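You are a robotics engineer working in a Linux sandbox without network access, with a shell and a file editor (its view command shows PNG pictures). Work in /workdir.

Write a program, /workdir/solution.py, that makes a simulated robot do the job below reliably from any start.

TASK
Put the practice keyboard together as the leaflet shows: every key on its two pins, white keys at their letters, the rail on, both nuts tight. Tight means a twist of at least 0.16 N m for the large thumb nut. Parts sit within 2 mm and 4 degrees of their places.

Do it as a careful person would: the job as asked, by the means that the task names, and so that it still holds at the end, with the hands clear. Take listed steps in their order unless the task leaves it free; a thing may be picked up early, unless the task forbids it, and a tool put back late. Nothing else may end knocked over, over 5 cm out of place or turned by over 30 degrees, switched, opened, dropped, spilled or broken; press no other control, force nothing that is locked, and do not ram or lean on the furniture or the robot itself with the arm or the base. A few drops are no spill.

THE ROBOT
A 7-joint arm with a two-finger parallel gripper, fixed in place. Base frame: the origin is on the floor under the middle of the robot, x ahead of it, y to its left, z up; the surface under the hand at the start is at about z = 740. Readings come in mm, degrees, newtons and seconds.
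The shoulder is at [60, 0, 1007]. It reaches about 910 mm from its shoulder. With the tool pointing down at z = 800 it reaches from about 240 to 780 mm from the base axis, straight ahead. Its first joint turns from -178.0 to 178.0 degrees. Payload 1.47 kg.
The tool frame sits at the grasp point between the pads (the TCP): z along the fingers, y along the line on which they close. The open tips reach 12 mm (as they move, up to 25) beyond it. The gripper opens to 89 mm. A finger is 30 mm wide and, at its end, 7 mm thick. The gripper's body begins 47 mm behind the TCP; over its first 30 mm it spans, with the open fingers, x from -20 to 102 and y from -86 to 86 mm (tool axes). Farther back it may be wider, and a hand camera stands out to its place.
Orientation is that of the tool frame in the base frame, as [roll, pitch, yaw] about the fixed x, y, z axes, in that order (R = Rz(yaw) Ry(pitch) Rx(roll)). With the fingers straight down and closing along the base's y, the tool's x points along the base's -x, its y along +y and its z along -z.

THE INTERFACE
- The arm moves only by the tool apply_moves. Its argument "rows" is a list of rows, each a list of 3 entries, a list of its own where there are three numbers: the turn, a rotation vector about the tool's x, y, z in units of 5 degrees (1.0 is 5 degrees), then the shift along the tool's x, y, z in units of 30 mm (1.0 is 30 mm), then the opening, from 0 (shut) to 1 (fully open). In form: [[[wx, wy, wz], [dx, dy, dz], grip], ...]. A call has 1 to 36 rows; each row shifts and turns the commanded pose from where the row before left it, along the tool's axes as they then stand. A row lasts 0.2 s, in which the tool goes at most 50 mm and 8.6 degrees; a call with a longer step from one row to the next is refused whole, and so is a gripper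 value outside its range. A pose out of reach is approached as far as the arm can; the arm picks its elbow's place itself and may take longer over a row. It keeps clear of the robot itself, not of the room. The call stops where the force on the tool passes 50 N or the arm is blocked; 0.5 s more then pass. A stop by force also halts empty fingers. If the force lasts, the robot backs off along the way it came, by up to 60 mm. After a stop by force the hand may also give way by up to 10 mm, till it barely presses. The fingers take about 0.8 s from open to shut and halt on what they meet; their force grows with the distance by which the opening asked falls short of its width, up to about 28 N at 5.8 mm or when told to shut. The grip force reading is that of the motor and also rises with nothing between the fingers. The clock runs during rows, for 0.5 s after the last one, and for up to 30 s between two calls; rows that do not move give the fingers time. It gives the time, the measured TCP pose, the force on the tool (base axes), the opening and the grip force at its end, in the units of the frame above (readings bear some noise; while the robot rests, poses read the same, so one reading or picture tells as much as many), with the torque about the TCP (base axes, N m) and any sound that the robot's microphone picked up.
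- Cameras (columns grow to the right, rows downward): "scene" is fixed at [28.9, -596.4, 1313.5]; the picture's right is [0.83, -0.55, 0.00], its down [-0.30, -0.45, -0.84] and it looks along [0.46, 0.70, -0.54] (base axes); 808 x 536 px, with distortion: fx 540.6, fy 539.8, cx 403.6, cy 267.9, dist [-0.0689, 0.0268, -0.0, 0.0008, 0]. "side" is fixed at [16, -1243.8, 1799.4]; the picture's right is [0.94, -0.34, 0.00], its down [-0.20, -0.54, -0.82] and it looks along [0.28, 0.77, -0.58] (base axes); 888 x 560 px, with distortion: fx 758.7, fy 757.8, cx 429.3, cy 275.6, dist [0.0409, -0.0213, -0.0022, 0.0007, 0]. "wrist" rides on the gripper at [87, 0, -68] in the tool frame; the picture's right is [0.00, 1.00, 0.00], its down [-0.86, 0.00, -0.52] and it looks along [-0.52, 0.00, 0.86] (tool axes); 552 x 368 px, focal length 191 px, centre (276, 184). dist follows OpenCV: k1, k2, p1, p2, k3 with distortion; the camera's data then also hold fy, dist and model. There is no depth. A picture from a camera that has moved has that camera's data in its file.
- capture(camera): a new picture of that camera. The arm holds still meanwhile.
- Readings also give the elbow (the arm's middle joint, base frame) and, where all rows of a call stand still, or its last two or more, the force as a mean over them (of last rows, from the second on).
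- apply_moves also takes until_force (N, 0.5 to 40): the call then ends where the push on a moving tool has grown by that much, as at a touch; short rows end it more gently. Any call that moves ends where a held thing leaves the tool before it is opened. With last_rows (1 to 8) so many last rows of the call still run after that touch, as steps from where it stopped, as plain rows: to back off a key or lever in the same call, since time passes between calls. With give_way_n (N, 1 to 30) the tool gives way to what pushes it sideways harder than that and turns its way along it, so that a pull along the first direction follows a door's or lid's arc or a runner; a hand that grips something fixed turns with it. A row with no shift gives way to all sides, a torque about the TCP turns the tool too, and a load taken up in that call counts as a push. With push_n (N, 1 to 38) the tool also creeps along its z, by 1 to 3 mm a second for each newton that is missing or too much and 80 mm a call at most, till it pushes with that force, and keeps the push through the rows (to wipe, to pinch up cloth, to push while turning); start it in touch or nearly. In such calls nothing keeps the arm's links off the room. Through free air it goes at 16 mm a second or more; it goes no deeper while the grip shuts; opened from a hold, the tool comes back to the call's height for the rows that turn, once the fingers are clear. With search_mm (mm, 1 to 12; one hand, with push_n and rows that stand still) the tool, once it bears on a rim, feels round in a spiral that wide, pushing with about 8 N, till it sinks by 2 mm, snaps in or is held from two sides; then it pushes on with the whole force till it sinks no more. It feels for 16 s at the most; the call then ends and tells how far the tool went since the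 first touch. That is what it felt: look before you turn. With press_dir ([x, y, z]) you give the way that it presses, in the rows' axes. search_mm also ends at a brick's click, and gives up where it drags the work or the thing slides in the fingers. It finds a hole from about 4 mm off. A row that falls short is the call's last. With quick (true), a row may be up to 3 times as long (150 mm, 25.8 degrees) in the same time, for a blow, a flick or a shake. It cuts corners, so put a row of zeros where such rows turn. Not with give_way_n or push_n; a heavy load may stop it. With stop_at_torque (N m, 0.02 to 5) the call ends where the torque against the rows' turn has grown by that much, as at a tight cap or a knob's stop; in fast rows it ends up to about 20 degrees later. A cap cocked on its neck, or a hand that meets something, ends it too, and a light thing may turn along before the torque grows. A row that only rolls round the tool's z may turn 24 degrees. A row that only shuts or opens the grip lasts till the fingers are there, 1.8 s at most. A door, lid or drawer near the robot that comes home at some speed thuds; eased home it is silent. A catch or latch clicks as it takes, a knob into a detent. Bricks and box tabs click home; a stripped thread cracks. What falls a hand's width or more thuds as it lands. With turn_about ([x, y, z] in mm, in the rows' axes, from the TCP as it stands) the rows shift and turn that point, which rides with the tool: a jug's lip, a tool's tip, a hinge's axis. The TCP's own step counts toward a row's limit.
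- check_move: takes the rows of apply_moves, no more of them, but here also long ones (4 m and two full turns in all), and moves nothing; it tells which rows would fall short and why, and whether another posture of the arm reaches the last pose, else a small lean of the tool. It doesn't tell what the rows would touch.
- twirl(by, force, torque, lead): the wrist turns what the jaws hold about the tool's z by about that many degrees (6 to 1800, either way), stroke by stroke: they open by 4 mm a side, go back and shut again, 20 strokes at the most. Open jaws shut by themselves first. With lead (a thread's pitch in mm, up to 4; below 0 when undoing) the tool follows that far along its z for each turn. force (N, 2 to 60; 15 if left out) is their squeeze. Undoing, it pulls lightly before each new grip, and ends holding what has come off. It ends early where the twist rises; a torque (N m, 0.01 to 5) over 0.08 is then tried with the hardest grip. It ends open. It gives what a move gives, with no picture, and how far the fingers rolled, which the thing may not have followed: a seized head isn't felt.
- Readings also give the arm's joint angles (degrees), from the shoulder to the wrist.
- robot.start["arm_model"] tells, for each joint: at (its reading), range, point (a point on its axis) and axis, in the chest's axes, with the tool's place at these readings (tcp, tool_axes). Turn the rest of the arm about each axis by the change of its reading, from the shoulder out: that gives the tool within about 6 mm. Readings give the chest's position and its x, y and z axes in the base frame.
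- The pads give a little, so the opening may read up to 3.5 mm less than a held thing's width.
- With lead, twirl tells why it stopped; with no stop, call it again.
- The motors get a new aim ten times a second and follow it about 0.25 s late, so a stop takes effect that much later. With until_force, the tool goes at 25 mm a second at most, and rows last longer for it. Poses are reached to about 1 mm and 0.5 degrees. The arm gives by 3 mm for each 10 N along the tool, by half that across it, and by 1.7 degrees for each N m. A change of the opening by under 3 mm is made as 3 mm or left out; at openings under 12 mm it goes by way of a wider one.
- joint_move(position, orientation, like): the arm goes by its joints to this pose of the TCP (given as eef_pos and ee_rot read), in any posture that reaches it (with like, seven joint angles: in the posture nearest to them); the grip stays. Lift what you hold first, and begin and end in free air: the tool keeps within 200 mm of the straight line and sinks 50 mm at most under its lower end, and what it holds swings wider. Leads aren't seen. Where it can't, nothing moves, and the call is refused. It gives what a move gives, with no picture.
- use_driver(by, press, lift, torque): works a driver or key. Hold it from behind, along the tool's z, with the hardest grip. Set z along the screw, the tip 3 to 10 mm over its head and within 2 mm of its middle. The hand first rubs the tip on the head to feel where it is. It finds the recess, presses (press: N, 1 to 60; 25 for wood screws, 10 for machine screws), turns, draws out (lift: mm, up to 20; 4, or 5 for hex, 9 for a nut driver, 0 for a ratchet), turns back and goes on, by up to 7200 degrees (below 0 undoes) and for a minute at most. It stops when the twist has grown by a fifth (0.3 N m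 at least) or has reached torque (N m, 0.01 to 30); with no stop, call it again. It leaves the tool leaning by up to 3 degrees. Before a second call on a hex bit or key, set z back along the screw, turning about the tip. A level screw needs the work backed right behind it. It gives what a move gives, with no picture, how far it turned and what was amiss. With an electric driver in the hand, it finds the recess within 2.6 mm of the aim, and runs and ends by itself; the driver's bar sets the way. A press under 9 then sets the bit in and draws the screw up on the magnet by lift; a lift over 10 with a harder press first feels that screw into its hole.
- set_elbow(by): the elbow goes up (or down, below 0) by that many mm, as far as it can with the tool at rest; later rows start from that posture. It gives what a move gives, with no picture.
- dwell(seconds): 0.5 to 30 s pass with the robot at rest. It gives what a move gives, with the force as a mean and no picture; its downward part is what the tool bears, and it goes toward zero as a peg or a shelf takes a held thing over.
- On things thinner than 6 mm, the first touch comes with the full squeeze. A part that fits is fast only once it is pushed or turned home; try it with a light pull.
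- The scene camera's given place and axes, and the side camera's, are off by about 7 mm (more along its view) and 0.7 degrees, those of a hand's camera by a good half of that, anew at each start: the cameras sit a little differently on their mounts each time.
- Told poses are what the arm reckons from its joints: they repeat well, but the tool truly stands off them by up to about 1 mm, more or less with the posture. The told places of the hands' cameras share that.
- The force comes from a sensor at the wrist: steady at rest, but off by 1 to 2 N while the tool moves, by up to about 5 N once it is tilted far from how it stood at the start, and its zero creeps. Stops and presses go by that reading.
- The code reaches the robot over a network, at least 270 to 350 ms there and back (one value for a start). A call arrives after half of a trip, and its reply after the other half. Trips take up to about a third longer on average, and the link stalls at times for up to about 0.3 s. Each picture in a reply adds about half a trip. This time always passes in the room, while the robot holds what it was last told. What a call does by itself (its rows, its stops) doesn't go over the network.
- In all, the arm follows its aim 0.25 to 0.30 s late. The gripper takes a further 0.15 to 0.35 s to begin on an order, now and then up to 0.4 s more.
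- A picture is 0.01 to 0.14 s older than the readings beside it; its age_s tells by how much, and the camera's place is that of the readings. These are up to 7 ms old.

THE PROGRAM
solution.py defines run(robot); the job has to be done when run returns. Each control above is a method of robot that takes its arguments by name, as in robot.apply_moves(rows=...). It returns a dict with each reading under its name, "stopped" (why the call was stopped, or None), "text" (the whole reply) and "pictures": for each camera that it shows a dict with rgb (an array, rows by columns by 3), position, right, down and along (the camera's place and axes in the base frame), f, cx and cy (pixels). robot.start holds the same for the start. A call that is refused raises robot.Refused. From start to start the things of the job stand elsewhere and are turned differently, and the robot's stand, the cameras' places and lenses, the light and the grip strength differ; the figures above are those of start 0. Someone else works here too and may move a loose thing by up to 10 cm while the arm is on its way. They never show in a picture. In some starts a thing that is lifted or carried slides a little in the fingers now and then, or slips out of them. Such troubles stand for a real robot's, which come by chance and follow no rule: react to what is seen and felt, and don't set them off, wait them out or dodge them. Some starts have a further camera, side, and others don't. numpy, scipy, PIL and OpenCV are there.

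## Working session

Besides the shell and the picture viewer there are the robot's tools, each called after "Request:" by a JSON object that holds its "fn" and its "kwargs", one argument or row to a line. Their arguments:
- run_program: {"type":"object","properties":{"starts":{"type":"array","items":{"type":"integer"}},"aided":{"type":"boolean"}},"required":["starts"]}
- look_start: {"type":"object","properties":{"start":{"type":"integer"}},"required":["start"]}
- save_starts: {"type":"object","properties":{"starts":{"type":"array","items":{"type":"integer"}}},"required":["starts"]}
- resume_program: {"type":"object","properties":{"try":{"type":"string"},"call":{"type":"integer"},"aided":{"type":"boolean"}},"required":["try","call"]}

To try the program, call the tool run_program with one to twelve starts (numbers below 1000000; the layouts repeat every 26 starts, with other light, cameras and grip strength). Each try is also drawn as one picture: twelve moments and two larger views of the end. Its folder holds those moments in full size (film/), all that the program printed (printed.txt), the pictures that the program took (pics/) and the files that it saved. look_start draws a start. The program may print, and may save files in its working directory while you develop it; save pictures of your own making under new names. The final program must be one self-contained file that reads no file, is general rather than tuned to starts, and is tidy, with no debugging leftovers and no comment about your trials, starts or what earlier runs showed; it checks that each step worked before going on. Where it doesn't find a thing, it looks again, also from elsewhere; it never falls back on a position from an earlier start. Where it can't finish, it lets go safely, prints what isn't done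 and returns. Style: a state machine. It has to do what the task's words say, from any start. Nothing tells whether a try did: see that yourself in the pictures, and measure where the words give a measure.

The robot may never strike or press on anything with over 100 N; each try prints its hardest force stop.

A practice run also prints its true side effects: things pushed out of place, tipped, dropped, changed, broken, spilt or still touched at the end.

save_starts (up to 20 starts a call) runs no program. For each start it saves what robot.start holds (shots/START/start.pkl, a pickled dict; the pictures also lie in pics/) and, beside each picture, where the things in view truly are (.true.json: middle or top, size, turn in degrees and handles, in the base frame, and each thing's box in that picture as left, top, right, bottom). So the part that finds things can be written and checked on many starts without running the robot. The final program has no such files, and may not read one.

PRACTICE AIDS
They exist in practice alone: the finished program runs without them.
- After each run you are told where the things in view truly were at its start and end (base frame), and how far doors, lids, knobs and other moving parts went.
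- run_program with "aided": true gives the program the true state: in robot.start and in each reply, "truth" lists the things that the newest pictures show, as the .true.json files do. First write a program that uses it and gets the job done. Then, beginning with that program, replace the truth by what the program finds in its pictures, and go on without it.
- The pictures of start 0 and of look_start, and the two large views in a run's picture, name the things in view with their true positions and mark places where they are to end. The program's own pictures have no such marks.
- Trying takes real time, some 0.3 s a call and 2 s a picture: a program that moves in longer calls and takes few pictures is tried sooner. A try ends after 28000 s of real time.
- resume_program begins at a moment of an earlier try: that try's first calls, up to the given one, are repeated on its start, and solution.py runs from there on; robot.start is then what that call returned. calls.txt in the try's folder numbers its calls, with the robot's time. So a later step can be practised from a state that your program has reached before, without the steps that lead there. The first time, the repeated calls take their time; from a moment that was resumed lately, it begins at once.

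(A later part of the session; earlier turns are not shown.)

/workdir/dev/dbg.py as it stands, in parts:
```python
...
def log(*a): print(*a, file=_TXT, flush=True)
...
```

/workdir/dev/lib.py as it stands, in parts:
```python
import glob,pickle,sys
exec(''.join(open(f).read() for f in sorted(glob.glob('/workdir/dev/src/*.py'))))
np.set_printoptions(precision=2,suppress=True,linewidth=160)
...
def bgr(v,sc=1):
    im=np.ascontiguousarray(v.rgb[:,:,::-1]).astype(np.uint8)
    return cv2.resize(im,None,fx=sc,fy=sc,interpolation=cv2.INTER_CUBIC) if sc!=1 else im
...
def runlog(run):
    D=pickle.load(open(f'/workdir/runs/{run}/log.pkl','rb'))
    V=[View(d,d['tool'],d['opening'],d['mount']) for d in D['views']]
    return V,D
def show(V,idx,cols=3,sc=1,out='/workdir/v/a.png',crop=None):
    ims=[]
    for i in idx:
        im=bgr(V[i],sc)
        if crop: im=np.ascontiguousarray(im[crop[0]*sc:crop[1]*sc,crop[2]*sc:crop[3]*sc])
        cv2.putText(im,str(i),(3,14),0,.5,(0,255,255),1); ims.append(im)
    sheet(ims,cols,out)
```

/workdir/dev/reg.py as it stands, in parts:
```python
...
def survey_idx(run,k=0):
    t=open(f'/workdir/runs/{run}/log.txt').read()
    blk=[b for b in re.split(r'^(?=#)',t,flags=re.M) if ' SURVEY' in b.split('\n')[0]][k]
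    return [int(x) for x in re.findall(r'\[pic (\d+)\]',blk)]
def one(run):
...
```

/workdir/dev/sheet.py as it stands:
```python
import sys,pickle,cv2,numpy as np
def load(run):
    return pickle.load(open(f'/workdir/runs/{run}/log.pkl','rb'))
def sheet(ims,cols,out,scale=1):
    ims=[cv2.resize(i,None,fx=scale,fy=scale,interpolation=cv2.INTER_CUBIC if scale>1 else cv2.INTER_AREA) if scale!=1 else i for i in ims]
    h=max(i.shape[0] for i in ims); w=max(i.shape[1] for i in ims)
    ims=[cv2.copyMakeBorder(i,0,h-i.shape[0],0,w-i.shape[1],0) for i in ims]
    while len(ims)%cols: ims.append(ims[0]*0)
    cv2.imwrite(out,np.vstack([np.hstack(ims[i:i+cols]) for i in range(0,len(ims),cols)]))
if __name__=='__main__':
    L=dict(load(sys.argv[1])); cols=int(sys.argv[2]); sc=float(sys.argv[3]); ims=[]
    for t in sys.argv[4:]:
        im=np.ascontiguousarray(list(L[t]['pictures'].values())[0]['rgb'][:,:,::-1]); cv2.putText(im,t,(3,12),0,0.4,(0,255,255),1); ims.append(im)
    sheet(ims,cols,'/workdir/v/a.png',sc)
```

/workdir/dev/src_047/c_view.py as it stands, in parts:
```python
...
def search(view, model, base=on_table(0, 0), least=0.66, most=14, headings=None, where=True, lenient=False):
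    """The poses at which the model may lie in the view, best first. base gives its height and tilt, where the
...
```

Request:
{"fn": "run_program", "kwargs": {
  "starts": [320,60,61,62,63,64],
  "aided": true
}}

```text
start 320: the program ran to its end; ended at 537 s after 258 calls; force stops 0; side effects: none; picture: runs/048_start320/film.png
truly, at the start (base frame, mm): key frame middle [386.0, 336.0, 779.0], turned -50.0 degrees; white c key middle [530.0, 132.0, 753.0], turned -48.0 degrees; black key middle [197.0, 427.0, 755.0], turned -46.0 degrees; white d key middle [30.0, 710.0, 753.0], turned -65.0 degrees; black key middle [671.0, 0.0, 755.0], turned -27.0 degrees; white e key middle [122.0, 542.0, 753.0], turned -46.0 degrees; white f key middle [610.0, 58.0, 753.0], turned -50.0 degrees; black key middle [466.0, 199.0, 755.0], turned -43.0 degrees; white g key middle [258.0, 427.0, 753.0], turned -43.0 degrees; black key middle [561.0, 99.0, 755.0], turned -43.0 degrees; white a key middle [502.0, 169.0, 753.0], turned -45.0 degrees; black key middle [37.0, 556.0, 755.0], turned -56.0 degrees; white b key middle [172.0, 501.0, 753.0], turned -37.0 degrees; key stop rail middle [334.0, 631.0, 747.0], turned -38.0 degrees; large thumb nut middle [709.0, 222.0, 746.0], turned 91.0 degrees; large thumb nut middle [696.0, 274.0, 746.0], turned -136.0 degrees
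truly, at the end (base frame, mm): key frame middle [386.0, 336.0, 779.0], turned -50.0 degrees; white c key middle [530.0, 132.0, 753.0], turned -48.0 degrees; black key middle [430.0, 327.0, 783.0], turned -50.0 degrees; white d key middle [30.0, 710.0, 753.0], turned -65.0 degrees; black key middle [413.0, 348.0, 783.0], turned -50.0 degrees; white e key middle [121.0, 542.0, 753.0], turned -46.0 degrees; white f key middle [610.0, 58.0, 753.0], turned -50.0 degrees; black key middle [368.0, 401.0, 784.0], turned -50.0 degrees; white g key middle [258.0, 426.0, 753.0], turned -43.0 degrees; black key middle [387.0, 379.0, 783.0], turned -50.0 degrees; white a key middle [502.0, 169.0, 753.0], turned -45.0 degrees; black key middle [303.0, 350.0, 803.0], turned -46.0 degrees; white b key middle [172.0, 501.0, 753.0], turned -37.0 degrees; key stop rail middle [340.0, 637.0, 747.0], turned -43.0 degrees; large thumb nut middle [709.0, 222.0, 746.0], turned 91.0 degrees; large thumb nut middle [696.0, 274.0, 746.0], turned -136.0 degrees
Not done: black key
Not done: C key
Not done: D key
Not done: E key
Not done: F key
Not done: G key
Not done: A key
Not done: B key
Not done: rail

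start 60: the program ran to its end; ended at 725 s after 331 calls; force stops 0; side effects: none; picture: runs/048_start60/film.png
truly, at the start (base frame, mm): key frame middle [386.0, 336.0, 779.0], turned -50.0 degrees; white c key middle [530.0, 132.0, 753.0], turned -48.0 degrees; black key middle [197.0, 427.0, 755.0], turned -46.0 degrees; white d key middle [30.0, 710.0, 753.0], turned -65.0 degrees; black key middle [671.0, 1.0, 755.0], turned -27.0 degrees; white e key middle [122.0, 542.0, 753.0], turned -46.0 degrees; white f key middle [610.0, 59.0, 753.0], turned -50.0 degrees; black key middle [466.0, 199.0, 755.0], turned -43.0 degrees; white g key middle [258.0, 427.0, 753.0], turned -43.0 degrees; black key middle [561.0, 99.0, 755.0], turned -43.0 degrees; white a key middle [502.0, 169.0, 753.0], turned -45.0 degrees; black key middle [37.0, 556.0, 755.0], turned -56.0 degrees; white b key middle [172.0, 501.0, 753.0], turned -37.0 degrees; key stop rail middle [334.0, 631.0, 747.0], turned -38.0 degrees; large thumb nut middle [709.0, 222.0, 746.0], turned 91.0 degrees; large thumb nut middle [696.0, 274.0, 746.0], turned -136.0 degrees
truly, at the end (base frame, mm): key frame middle [386.0, 336.0, 779.0], turned -50.0 degrees; white c key middle [530.0, 132.0, 753.0], turned -48.0 degrees; black key middle [430.0, 327.0, 783.0], turned -50.0 degrees; white d key middle [30.0, 710.0, 753.0], turned -65.0 degrees; black key middle [413.0, 347.0, 783.0], turned -50.0 degrees; white e key middle [122.0, 542.0, 753.0], turned -46.0 degrees; white f key middle [610.0, 59.0, 753.0], turned -50.0 degrees; black key middle [368.0, 400.0, 783.0], turned -50.0 degrees; white g key middle [657.0, 31.0, 753.0], turned -41.0 degrees; black key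 middle [386.0, 379.0, 783.0], turned -50.0 degrees; white a key middle [502.0, 169.0, 753.0], turned -45.0 degrees; black key middle [78.0, 500.0, 779.0], turned -58.0 degrees; white b key middle [172.0, 501.0, 753.0], turned -37.0 degrees; key stop rail middle [334.0, 631.0, 747.0], turned -38.0 degrees; large thumb nut middle [709.0, 222.0, 746.0], turned 91.0 degrees; large thumb nut middle [696.0, 274.0, 746.0], turned -136.0 degrees
Not done: black key
Not done: C key
Not done: D key
Not done: E key
Not done: F key
Not done: G key
Not done: A key
Not done: B key
Not done: rail

start 61: the program ran to its end; ended at 554 s after 262 calls; force stops 0; side effects: none; picture: runs/048_start61/film.png
truly, at the start (base frame, mm): key frame middle [408.0, 379.0, 779.0], turned -49.0 degrees; white c key middle [612.0, 194.0, 753.0], turned -49.0 degrees; black key middle [231.0, 458.0, 755.0], turned -45.0 degrees; white d key middle [156.0, 694.0, 753.0], turned -44.0 degrees; black key middle [724.0, 32.0, 755.0], turned -68.0 degrees; white e key middle [172.0, 566.0, 753.0], turned -45.0 degrees; white f key middle [688.0, 147.0, 753.0], turned -48.0 degrees; black key middle [544.0, 309.0, 755.0], turned -48.0 degrees; white g key middle [281.0, 459.0, 753.0], turned -45.0 degrees; black key middle [621.0, 139.0, 755.0], turned -46.0 degrees; white a key middle [522.0, 175.0, 753.0], turned -47.0 degrees; black key middle [145.0, 628.0, 755.0], turned -47.0 degrees; white b key middle [234.0, 534.0, 753.0], turned -45.0 degrees; key stop rail middle [337.0, 675.0, 747.0], turned -46.0 degrees; large thumb nut middle [733.0, 384.0, 746.0], turned 102.0 degrees; large thumb nut middle [672.0, 337.0, 746.0], turned 41.0 degrees
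truly, at the end (base frame, mm): key frame middle [408.0, 379.0, 779.0], turned -49.0 degrees; white c key middle [612.0, 194.0, 753.0], turned -49.0 degrees; black key middle [267.0, 413.0, 753.0], turned 135.0 degrees; white d key middle [156.0, 694.0, 753.0], turned -44.0 degrees; black key middle [435.0, 392.0, 783.0], turned -49.0 degrees; white e key middle [172.0, 566.0, 753.0], turned -45.0 degrees; white f key middle [688.0, 147.0, 753.0], turned -48.0 degrees; black key middle [389.0, 444.0, 783.0], turned -49.0 degrees; white g key middle [536.0, 250.0, 753.0], turned -49.0 degrees; black key middle [408.0, 423.0, 783.0], turned -49.0 degrees; white a key middle [522.0, 175.0, 753.0], turned -47.0 degrees; black key middle [453.0, 371.0, 783.0], turned -49.0 degrees; white b key middle [234.0, 534.0, 753.0], turned -45.0 degrees; key stop rail middle [337.0, 675.0, 747.0], turned -46.0 degrees; large thumb nut middle [733.0, 384.0, 746.0], turned 102.0 degrees; large thumb nut middle [672.0, 337.0, 746.0], turned 41.0 degrees
Not done: black key
Not done: C key
Not done: D key
Not done: E key
Not done: F key
Not done: G key
Not done: A key
Not done: B key
Not done: rail

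start 62: the program ran to its end; ended at 1046 s after 563 calls; force stops 0; side effects: none; picture: runs/048_start62/film.png
truly, at the start (base frame, mm): key frame middle [504.0, 110.0, 779.0], turned -90.0 degrees; white c key middle [491.0, -130.0, 753.0], turned -90.0 degrees; black key middle [501.0, 315.0, 755.0], turned -90.0 degrees; white d key middle [479.0, 541.0, 753.0], turned -92.0 degrees; black key middle [431.0, -330.0, 755.0], turned -85.0 degrees; white e key middle [477.0, 433.0, 753.0], turned -92.0 degrees; white f key middle [464.0, -258.0, 753.0], turned -92.0 degrees; black key middle [478.0, -31.0, 755.0], turned -88.0 degrees; white g key middle [467.0, 272.0, 753.0], turned -86.0 degrees; black key middle [439.0, -190.0, 755.0], turned -76.0 degrees; white a key middle [476.0, -79.0, 753.0], turned -88.0 degrees; black key middle [447.0, 486.0, 755.0], turned -91.0 degrees; white b key middle [476.0, 364.0, 753.0], turned -92.0 degrees; key stop rail middle [678.0, 386.0, 747.0], turned -92.0 degrees; large thumb nut middle [698.0, 0.0, 746.0], turned -121.0 degrees; large thumb nut middle [802.0, -38.0, 746.0], turned -95.0 degrees
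truly, at the end (base frame, mm): key frame middle [504.0, 110.0, 779.0], turned -90.0 degrees; white c key middle [506.0, 181.0, 781.0], turned -90.0 degrees; black key middle [532.0, 48.0, 783.0], turned -90.0 degrees; white d key middle [506.0, 157.0, 781.0], turned -90.0 degrees; black key middle [532.0, 102.0, 783.0], turned -90.0 degrees; white e key middle [507.0, 134.0, 781.0], turned -90.0 degrees; white f key middle [506.0, 111.0, 781.0], turned -90.0 degrees; black key middle [532.0, 172.0, 783.0], turned -90.0 degrees; white g key middle [506.0, 87.0, 781.0], turned -90.0 degrees; black key middle [532.0, 143.0, 783.0], turned -90.0 degrees; white a key middle [506.0, 63.0, 781.0], turned -90.0 degrees; black key middle [532.0, 75.0, 783.0], turned -90.0 degrees; white b key middle [506.0, 40.0, 781.0], turned -90.0 degrees; key stop rail middle [493.0, 111.0, 798.0], turned -90.0 degrees; large thumb nut middle [698.0, 0.0, 746.0], turned -121.0 degrees; large thumb nut middle [802.0, -38.0, 746.0], turned -95.0 degrees

start 63: the program ran to its end; ended at 1102 s after 581 calls; force stops 0; side effects: none; picture: runs/048_start63/film.png
truly, at the start (base frame, mm): key frame middle [411.0, 383.0, 779.0], turned -47.0 degrees; white c key middle [582.0, 148.0, 753.0], turned -45.0 degrees; black key middle [292.0, 534.0, 755.0], turned -44.0 degrees; white d key middle [83.0, 761.0, 753.0], turned -23.0 degrees; black key middle [691.0, 17.0, 755.0], turned -50.0 degrees; white e key middle [157.0, 557.0, 753.0], turned -42.0 degrees; white f key middle [684.0, 119.0, 753.0], turned -49.0 degrees; black key middle [537.0, 272.0, 755.0], turned -43.0 degrees; white g key middle [283.0, 458.0, 753.0], turned -45.0 degrees; black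 key middle [630.0, 148.0, 755.0], turned -45.0 degrees; white a key middle [545.0, 170.0, 753.0], turned -45.0 degrees; black key middle [118.0, 600.0, 755.0], turned -54.0 degrees; white b key middle [200.0, 516.0, 753.0], turned -51.0 degrees; key stop rail middle [369.0, 677.0, 747.0], turned 125.0 degrees; large thumb nut middle [655.0, 311.0, 746.0], turned -56.0 degrees; large thumb nut middle [724.0, 264.0, 746.0], turned -22.0 degrees
truly, at the end (base frame, mm): key frame middle [411.0, 383.0, 779.0], turned -47.0 degrees; white c key middle [364.0, 436.0, 781.0], turned -47.0 degrees; black key middle [474.0, 357.0, 783.0], turned -47.0 degrees; white d key middle [380.0, 419.0, 781.0], turned -47.0 degrees; black key middle [455.0, 376.0, 783.0], turned -47.0 degrees; white e key middle [397.0, 401.0, 781.0], turned -47.0 degrees; white f key middle [413.0, 384.0, 781.0], turned -47.0 degrees; black key middle [389.0, 447.0, 783.0], turned -47.0 degrees; white g key middle [429.0, 367.0, 781.0], turned -47.0 degrees; black key middle [409.0, 426.0, 783.0], turned -47.0 degrees; white a key middle [445.0, 350.0, 781.0], turned -47.0 degrees; black key middle [437.0, 396.0, 783.0], turned -47.0 degrees; white b key middle [461.0, 333.0, 781.0], turned -47.0 degrees; key stop rail middle [403.0, 375.0, 798.0], turned 133.0 degrees; large thumb nut middle [655.0, 311.0, 746.0], turned -56.0 degrees; large thumb nut middle [724.0, 264.0, 746.0], turned -22.0 degrees

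start 64: the program ran to its end; ended at 834 s after 399 calls; force stops 0; side effects: none; picture: runs/048_start64/film.png
truly, at the start (base frame, mm): key frame middle [377.0, 347.0, 779.0], turned -48.0 degrees; white c key middle [544.0, 154.0, 753.0], turned -45.0 degrees; black key middle [264.0, 511.0, 755.0], turned -42.0 degrees; white d key middle [86.0, 777.0, 753.0], turned -53.0 degrees; black key middle [779.0, 98.0, 755.0], turned -41.0 degrees; white e key middle [172.0, 568.0, 753.0], turned -47.0 degrees; white f key middle [651.0, 91.0, 753.0], turned -46.0 degrees; black key middle [521.0, 272.0, 755.0], turned -39.0 degrees; white g key middle [283.0, 458.0, 753.0], turned -45.0 degrees; black key middle [653.0, 165.0, 755.0], turned -49.0 degrees; white a key middle [564.0, 248.0, 753.0], turned -45.0 degrees; black key middle [159.0, 644.0, 755.0], turned -54.0 degrees; white b key middle [220.0, 538.0, 753.0], turned -42.0 degrees; key stop rail middle [348.0, 669.0, 747.0], turned -48.0 degrees; large thumb nut middle [595.0, 415.0, 746.0], turned -100.0 degrees; large thumb nut middle [693.0, 279.0, 746.0], turned -54.0 degrees
truly, at the end (base frame, mm): key frame middle [377.0, 347.0, 779.0], turned -48.0 degrees; white c key middle [332.0, 401.0, 781.0], turned -48.0 degrees; black key middle [403.0, 360.0, 783.0], turned -48.0 degrees; white d key middle [291.0, 459.0, 781.0], turned -49.0 degrees; black key middle [421.0, 340.0, 783.0], turned -48.0 degrees; white e key middle [167.0, 599.0, 753.0], turned -54.0 degrees; white f key middle [651.0, 91.0, 753.0], turned -46.0 degrees; black key middle [357.0, 411.0, 783.0], turned -48.0 degrees; white g key middle [287.0, 454.0, 753.0], turned -47.0 degrees; black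 key middle [376.0, 390.0, 783.0], turned -48.0 degrees; white a key middle [564.0, 248.0, 753.0], turned -45.0 degrees; black key middle [439.0, 320.0, 783.0], turned -48.0 degrees; white b key middle [255.0, 500.0, 753.0], turned -48.0 degrees; key stop rail middle [348.0, 669.0, 747.0], turned -48.0 degrees; large thumb nut middle [595.0, 415.0, 746.0], turned -100.0 degrees; large thumb nut middle [693.0, 279.0, 746.0], turned -54.0 degrees
Not done: D key
Not done: E key
Not done: F key
Not done: G key
Not done: A key
Not done: B key
Not done: rail
```

```bash
cd /workdir/runs; for s in 320 60 61 62 63 64; do echo $s drops $(grep -c DROP 048_start$s/log.txt) pics $(grep -c "\[pic" 048_start$s/log.txt) clears $(grep -c "grasp .* True" 048_start$s/log.txt) lastdrop $(grep -A6 DROP 048_start$s/log.txt | grep -E "DROP|pic" | tail -2 | tr '\n' ' '); done; cd ../dev; cat > /tmp/last.py <<'EOF'
import sys; sys.path.insert(0,'/workdir/dev')
from lib import *
import re
ims=[]
for s in sys.argv[1:]:
    V,D=runlog(s); L=open(f'/workdir/runs/{s}/log.txt').read()
    i=int(re.search(r'pic (\d+)',L[L.rindex('DROP'):]).group(1))
    im=bgr(V[i],2)[100:560,200:900].copy(); cv2.putText(im,f'{s} {i}',(3,14),0,.5,(0,255,255),1); ims.append(im)
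sheet(ims,2,'/workdir/v/a.png')
EOF
python /tmp/last.py 048_start320 048_start60 048_start61 048_start64
```

```text
320 drops 4 pics 66 clears 0 lastdrop DROP black [ 18.84 315.84 -0.17] [pic 37]
60 drops 4 pics 87 clears 1 lastdrop [pic 39] [pic 40]
61 drops 3 pics 68 clears 2 lastdrop DROP black [ 18.78 -156.49 -0.05] [pic 36]
62 drops 11 pics 125 clears 1 lastdrop DROP B [-91.74 210.98 -2.14] [pic 114]
63 drops 11 pics 127 clears 0 lastdrop DROP B [-53.83 194.29 -3.96] [pic 116]
64 drops 6 pics 94 clears 3 lastdrop [pic 72] [pic 73]
```

View /workdir/v/a.png

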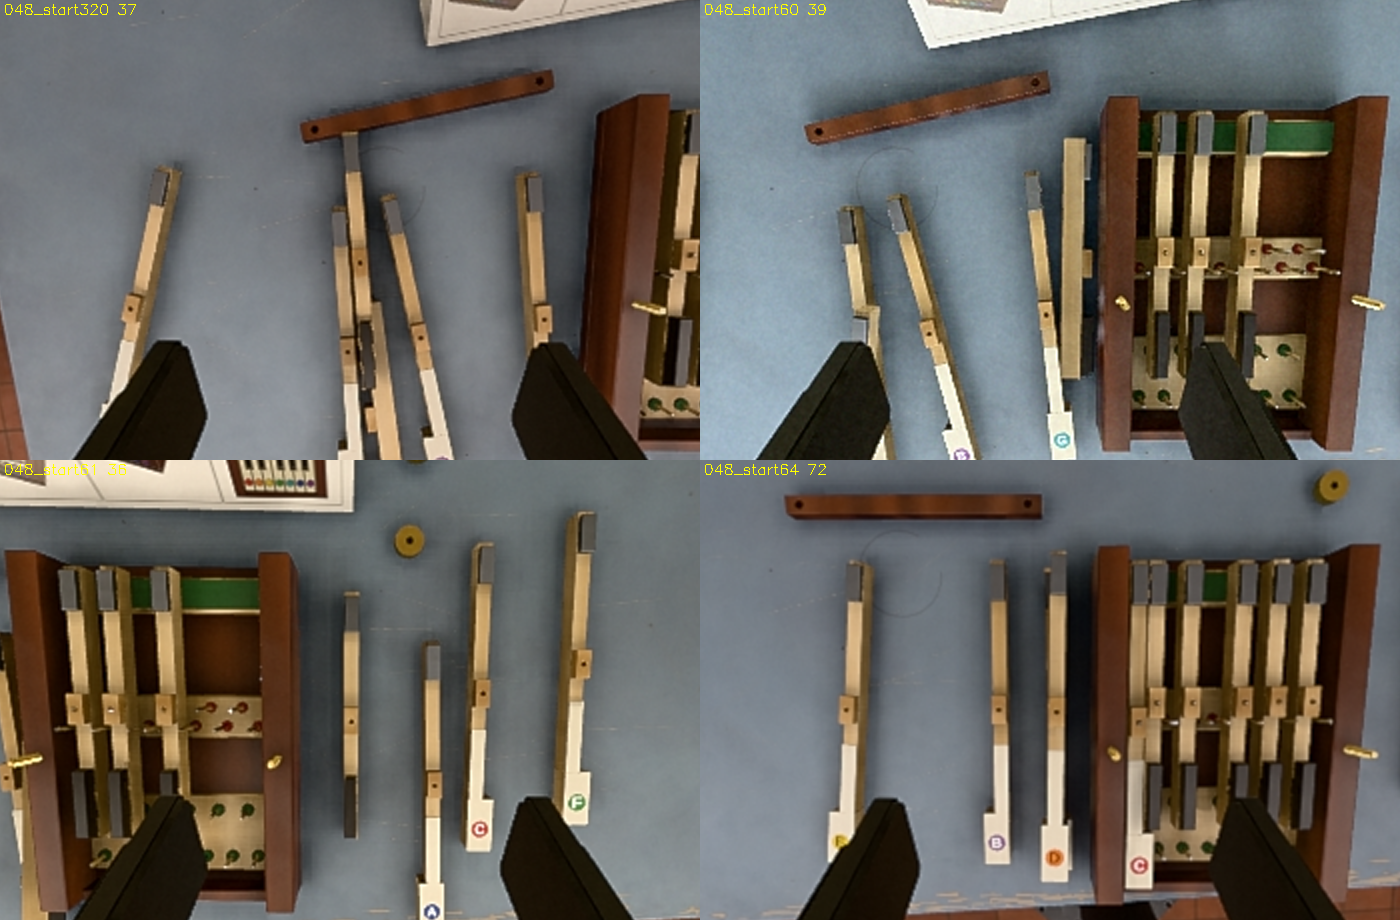

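```bash
cd /workdir/runs; show(){ awk -v a="$2" 'index($0,"[pic " a "]"){f=1} f' $1/log.txt | grep -vE "<apply|^  frame|^  rest|^  over|^  insert|leaflet|APPROACH|CHOOSE" | grep -vE "^   [a-zA-Z]+~*\[" | cut -c1-130 | awk '/\[pic/{printf "%s",$0; next} {print}' | sed 's/  */ /g' | head -$3; echo; }; echo == 64; show 048_start64 72 40; echo == 61; show 048_start61 40 44
```

```text
== 64
 [pic 72]#333 673s SURVEY D
 [pic 73] [pic 74] [pic 75] [pic 76] [pic 77] grasp None False 47 0 [ 12. 0. -46.4 0. 0. 0. ] [ 32.99 135.46 -0.55]
 [pic 78] confirm 0:36/19/-41 [6.55 4.29 0.69] 54
 leaning [ -2.66 3.89 14.24 -1.83 -14.52 0. ] 0.7 0.79 83
#351 714s LOOK_AROUND D
 [pic 79]#355 720s SURVEY D
 [pic 80] [pic 81] [pic 82] [pic 83] [pic 84]#370 758s SURVEY D
 [pic 85] [pic 86] [pic 87] [pic 88] [pic 89] grasp G True 50 0 [ -0. -10. -46.4 0. 0. -90. ] [ 12.95 147.97 3.1 ]
 [pic 90] confirm 0:27/21/-70 [ 0.86 -0.62 0.61] 42
 leaning [ 8.11 1.74 31.65 -1.29 0.18 -0.48] 0.4 0.58 62
#388 808s LOOK_AROUND D
 [pic 91] grasp None False 50 0 [ -0. -10. -46.4 0. 0. -90. ] [ 31.36 139.81 -0.9 ]
 [pic 92] confirm 0:29/5/-64 [ 4.77 -4.34 0.32] 45
 leaning [-8.45 -6.97 17.07 -1.51 -5.74 4.77] 0.54 0.53 80
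#395 825s LOOK_AROUND D
 [pic 93]#399 833s SURVEY D
#399 833s RETREAT D

== 61
 [pic 40]#167 329s SURVEY black
 [pic 41] [pic 42] [pic 43] [pic 44] [pic 45] grasp G True 26 0 [ 11.93 -8.69 -36.71 -19.54 -29.69 -5.24] [-35.28 145.88 3.25]
 [pic 46] confirm 0:80/95/73 [-0.78 -0.49 -0.27] 98
 leaning [-1.67 -0.25 -0.68 1.29 0.25 -0.42] 0.8 0.94 98
#186 373s PICK black
 down True [-0.21 -0.52 -1.18 0.01 0.08 0.21] 19.2
 [pic 47] track [-0.95 2.85 -0.13] 0.54 0.25 57
#190 379s LOOK_AROUND black
 [pic 48] grasp G True 46 0 [ 0. 0. -46.4 0. 0. 0. ] [-36.94 145.54 2.83]
 [pic 49] confirm 0:88/87/118 [ 0.37 3.8 -0.08] 136
#197 394s PICK black
 down True [ 0.29 -0.46 -2.1 0.01 -0.15 -0.02] 19.2
 [pic 50] track [ 0.39 -0.05 -0. ] 0.68 0.29 105
 grip 12.4 27.7 [ 0.3 -1. 4.1]
#202 402s SET_DOWN black
 <sound> ['heard: thud']
 brought 12.4 [ 0.1 0.1 -0.4] [ 19.74 -180.3 35.58]
 set [ 20. -180. 0.] [ 0.13 0.02 -0.62 -0.2 0.06 -0.03] -0.6187626669722022 [0.1 0.3 0.7] 12.1
 grasp black False 0.5 1 [ -0. -29.71 -29.51 -7.85 -7.85 -89.75] [-53.17 122.26 3.06]
 [pic 51] confirm 1:42/0/-14 [-0. -2.46 2.54] 37
 leaning [-32.55 0.65 16.89 -4.46 1.03 2.15] 0.47 0.39 45
#210 424s LOOK_AROUND black
 [pic 52]#214 433s SURVEY black
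 [pic 53] [pic 54] [pic 55] [pic 56] [pic 57] grasp black False 29 2 [-110. 6.5 -28.4 0. 0. 0. ] [-84.7 117.21 5.44]
 [pic 58] confirm 2:52/0/1 [-0. -0.24 -1.86] 15
 leaning [-46.48 4.69 -39.63 -2.8 0.95 -1.7 ] 0.95 1.0 58
#232 485s PICK black
 down True [-0.03 0.32 0.5 0.22 0. 0.04] 37.6
 [pic 59] track [-0. -0.19 0.19] 0.02 0.0 1
#236 491s LOOK_AROUND black
 [pic 60]#240 498s SURVEY black
 [pic 61] [pic 62] [pic 63] [pic 64] [pic 65] grasp black False 28 1 [ 110. -2.5 -28.4 -0. 0. -180. ] [ -83.88 117.66 -174.23]
 [pic 66] confirm 1:83/50/16 [-7.78 1.4 -2.07] 20
#258 547s LOOK_AROUND black
 [pic 67]#262 553s SURVEY black
#262 553s RETREAT black
```

```bash
cd /workdir/dev; python - <<'EOF'
from lib import *
ims=[]
for s,I in (('048_start61',(42,49,51,52,66)),('048_start64',(78,)),('048_start60',(-9,)),('048_start320',(40,41))):
    V,D=runlog(s)
    for i in I:
        im=bgr(V[i]); cv2.putText(im,f'{s} {i}',(3,14),0,.5,(0,255,255),1); ims.append(im)
sheet(ims,3,'/workdir/v/a.png')
EOF
cd ../runs; show(){ awk -v a="$2" 'index($0,"[pic " a "]"){f=1} f' $1/log.txt | grep -vE "<apply|^  frame|^  rest|^  over|^  insert|leaflet|APPROACH|CHOOSE|PUT_ON|ALIGN|down True" | grep -vE "^   [a-zA-Z]+~*\[" | cut -c1-110 | awk '/\[pic/{printf "%s",$0; next} {print}' | sed 's/  */ /g' | head -$3; echo; }; echo == 320; show 048_start320 37 32
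```

```text
== 320
 [pic 37] grasp black False 14 1 [-17.58 5.28 -35.97 11.72 -29.89 3.14] [-129.54 288.63 7.85]
 [pic 38] confirm 1:99/100/68 [0.34 0.35 0.03] 69
#154 303s PICK black
 [pic 39] track [-0.48 0.13 -0.01] 0.99 1.0 66
 grip 18.8 28.2 [-0.4 0.8 1.5]
#159 311s SET_DOWN black
 <sound> ['heard: thud']
 brought 0.0 [-0.4 0.4 0. ] [-64.1 29.46 89.7 ]
#161 317s LOOK_AROUND black
 [pic 40] grasp black False 0.5 2 [ 0. 29.71 -29.51 7.85 -7.85 89.75] [ 48.19 245.52 36.3 ]
 [pic 41] confirm 2:100/100/96 [ 0.16 1.66 -0.14] 96
#168 331s PICK black
 [pic 42] track [ 0.02 -0.27 0.12] 0.86 0.64 61
 grip 24.0 28.1 [0.1 0.3 0.4]
#173 339s SET_DOWN black
 brought 24.0 [-0.2 0.5 -0.6] [ 20.5 -409.99 44.61]
 set [ 20. -410. 0.] [ 0.65 -2.16 1.19 0.1 -0.13 -0.18] 2.396030772358472 [-0.4 1. 0.5] 24.0
#177 355s LOOK_AROUND black
 [pic 43] grasp black False 0.0 0 [ 3. 0. -42.4 0. 0. 0. ] [ 21.08 -400.35 -0.15]
 [pic 44] confirm 0:100/100/96 [-0.63 -0.02 0.13] 96
#184 369s PICK black
 [pic 45] track [-0.04 -0.08 -0.11] 0.91 0.96 87
 grip 12.0 27.9 [-0.2 0.4 0.1]
#189 377s CARRY black
 brought 0.0 [ 0.2 0.4 -0.5] [ 20.17 -400.25 84.59]
#191 380s LOOK_AROUND black
 [pic 46] grasp black False 0.0 0 [ 3. 0. -42.4 0. 0. 0. ] [ 18.09 -400.6 -0.21]
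 [pic 47] confirm 0:100/100/96 [-0.35 0.91 0.1 ] 96
#198 390s PICK black
 [pic 48] track [-0.18 -0.49 0.06] 0.82 0.62 78
 grip 12.0 27.8 [-0.1 0.2 0. ]
#203 398s CARRY black
```

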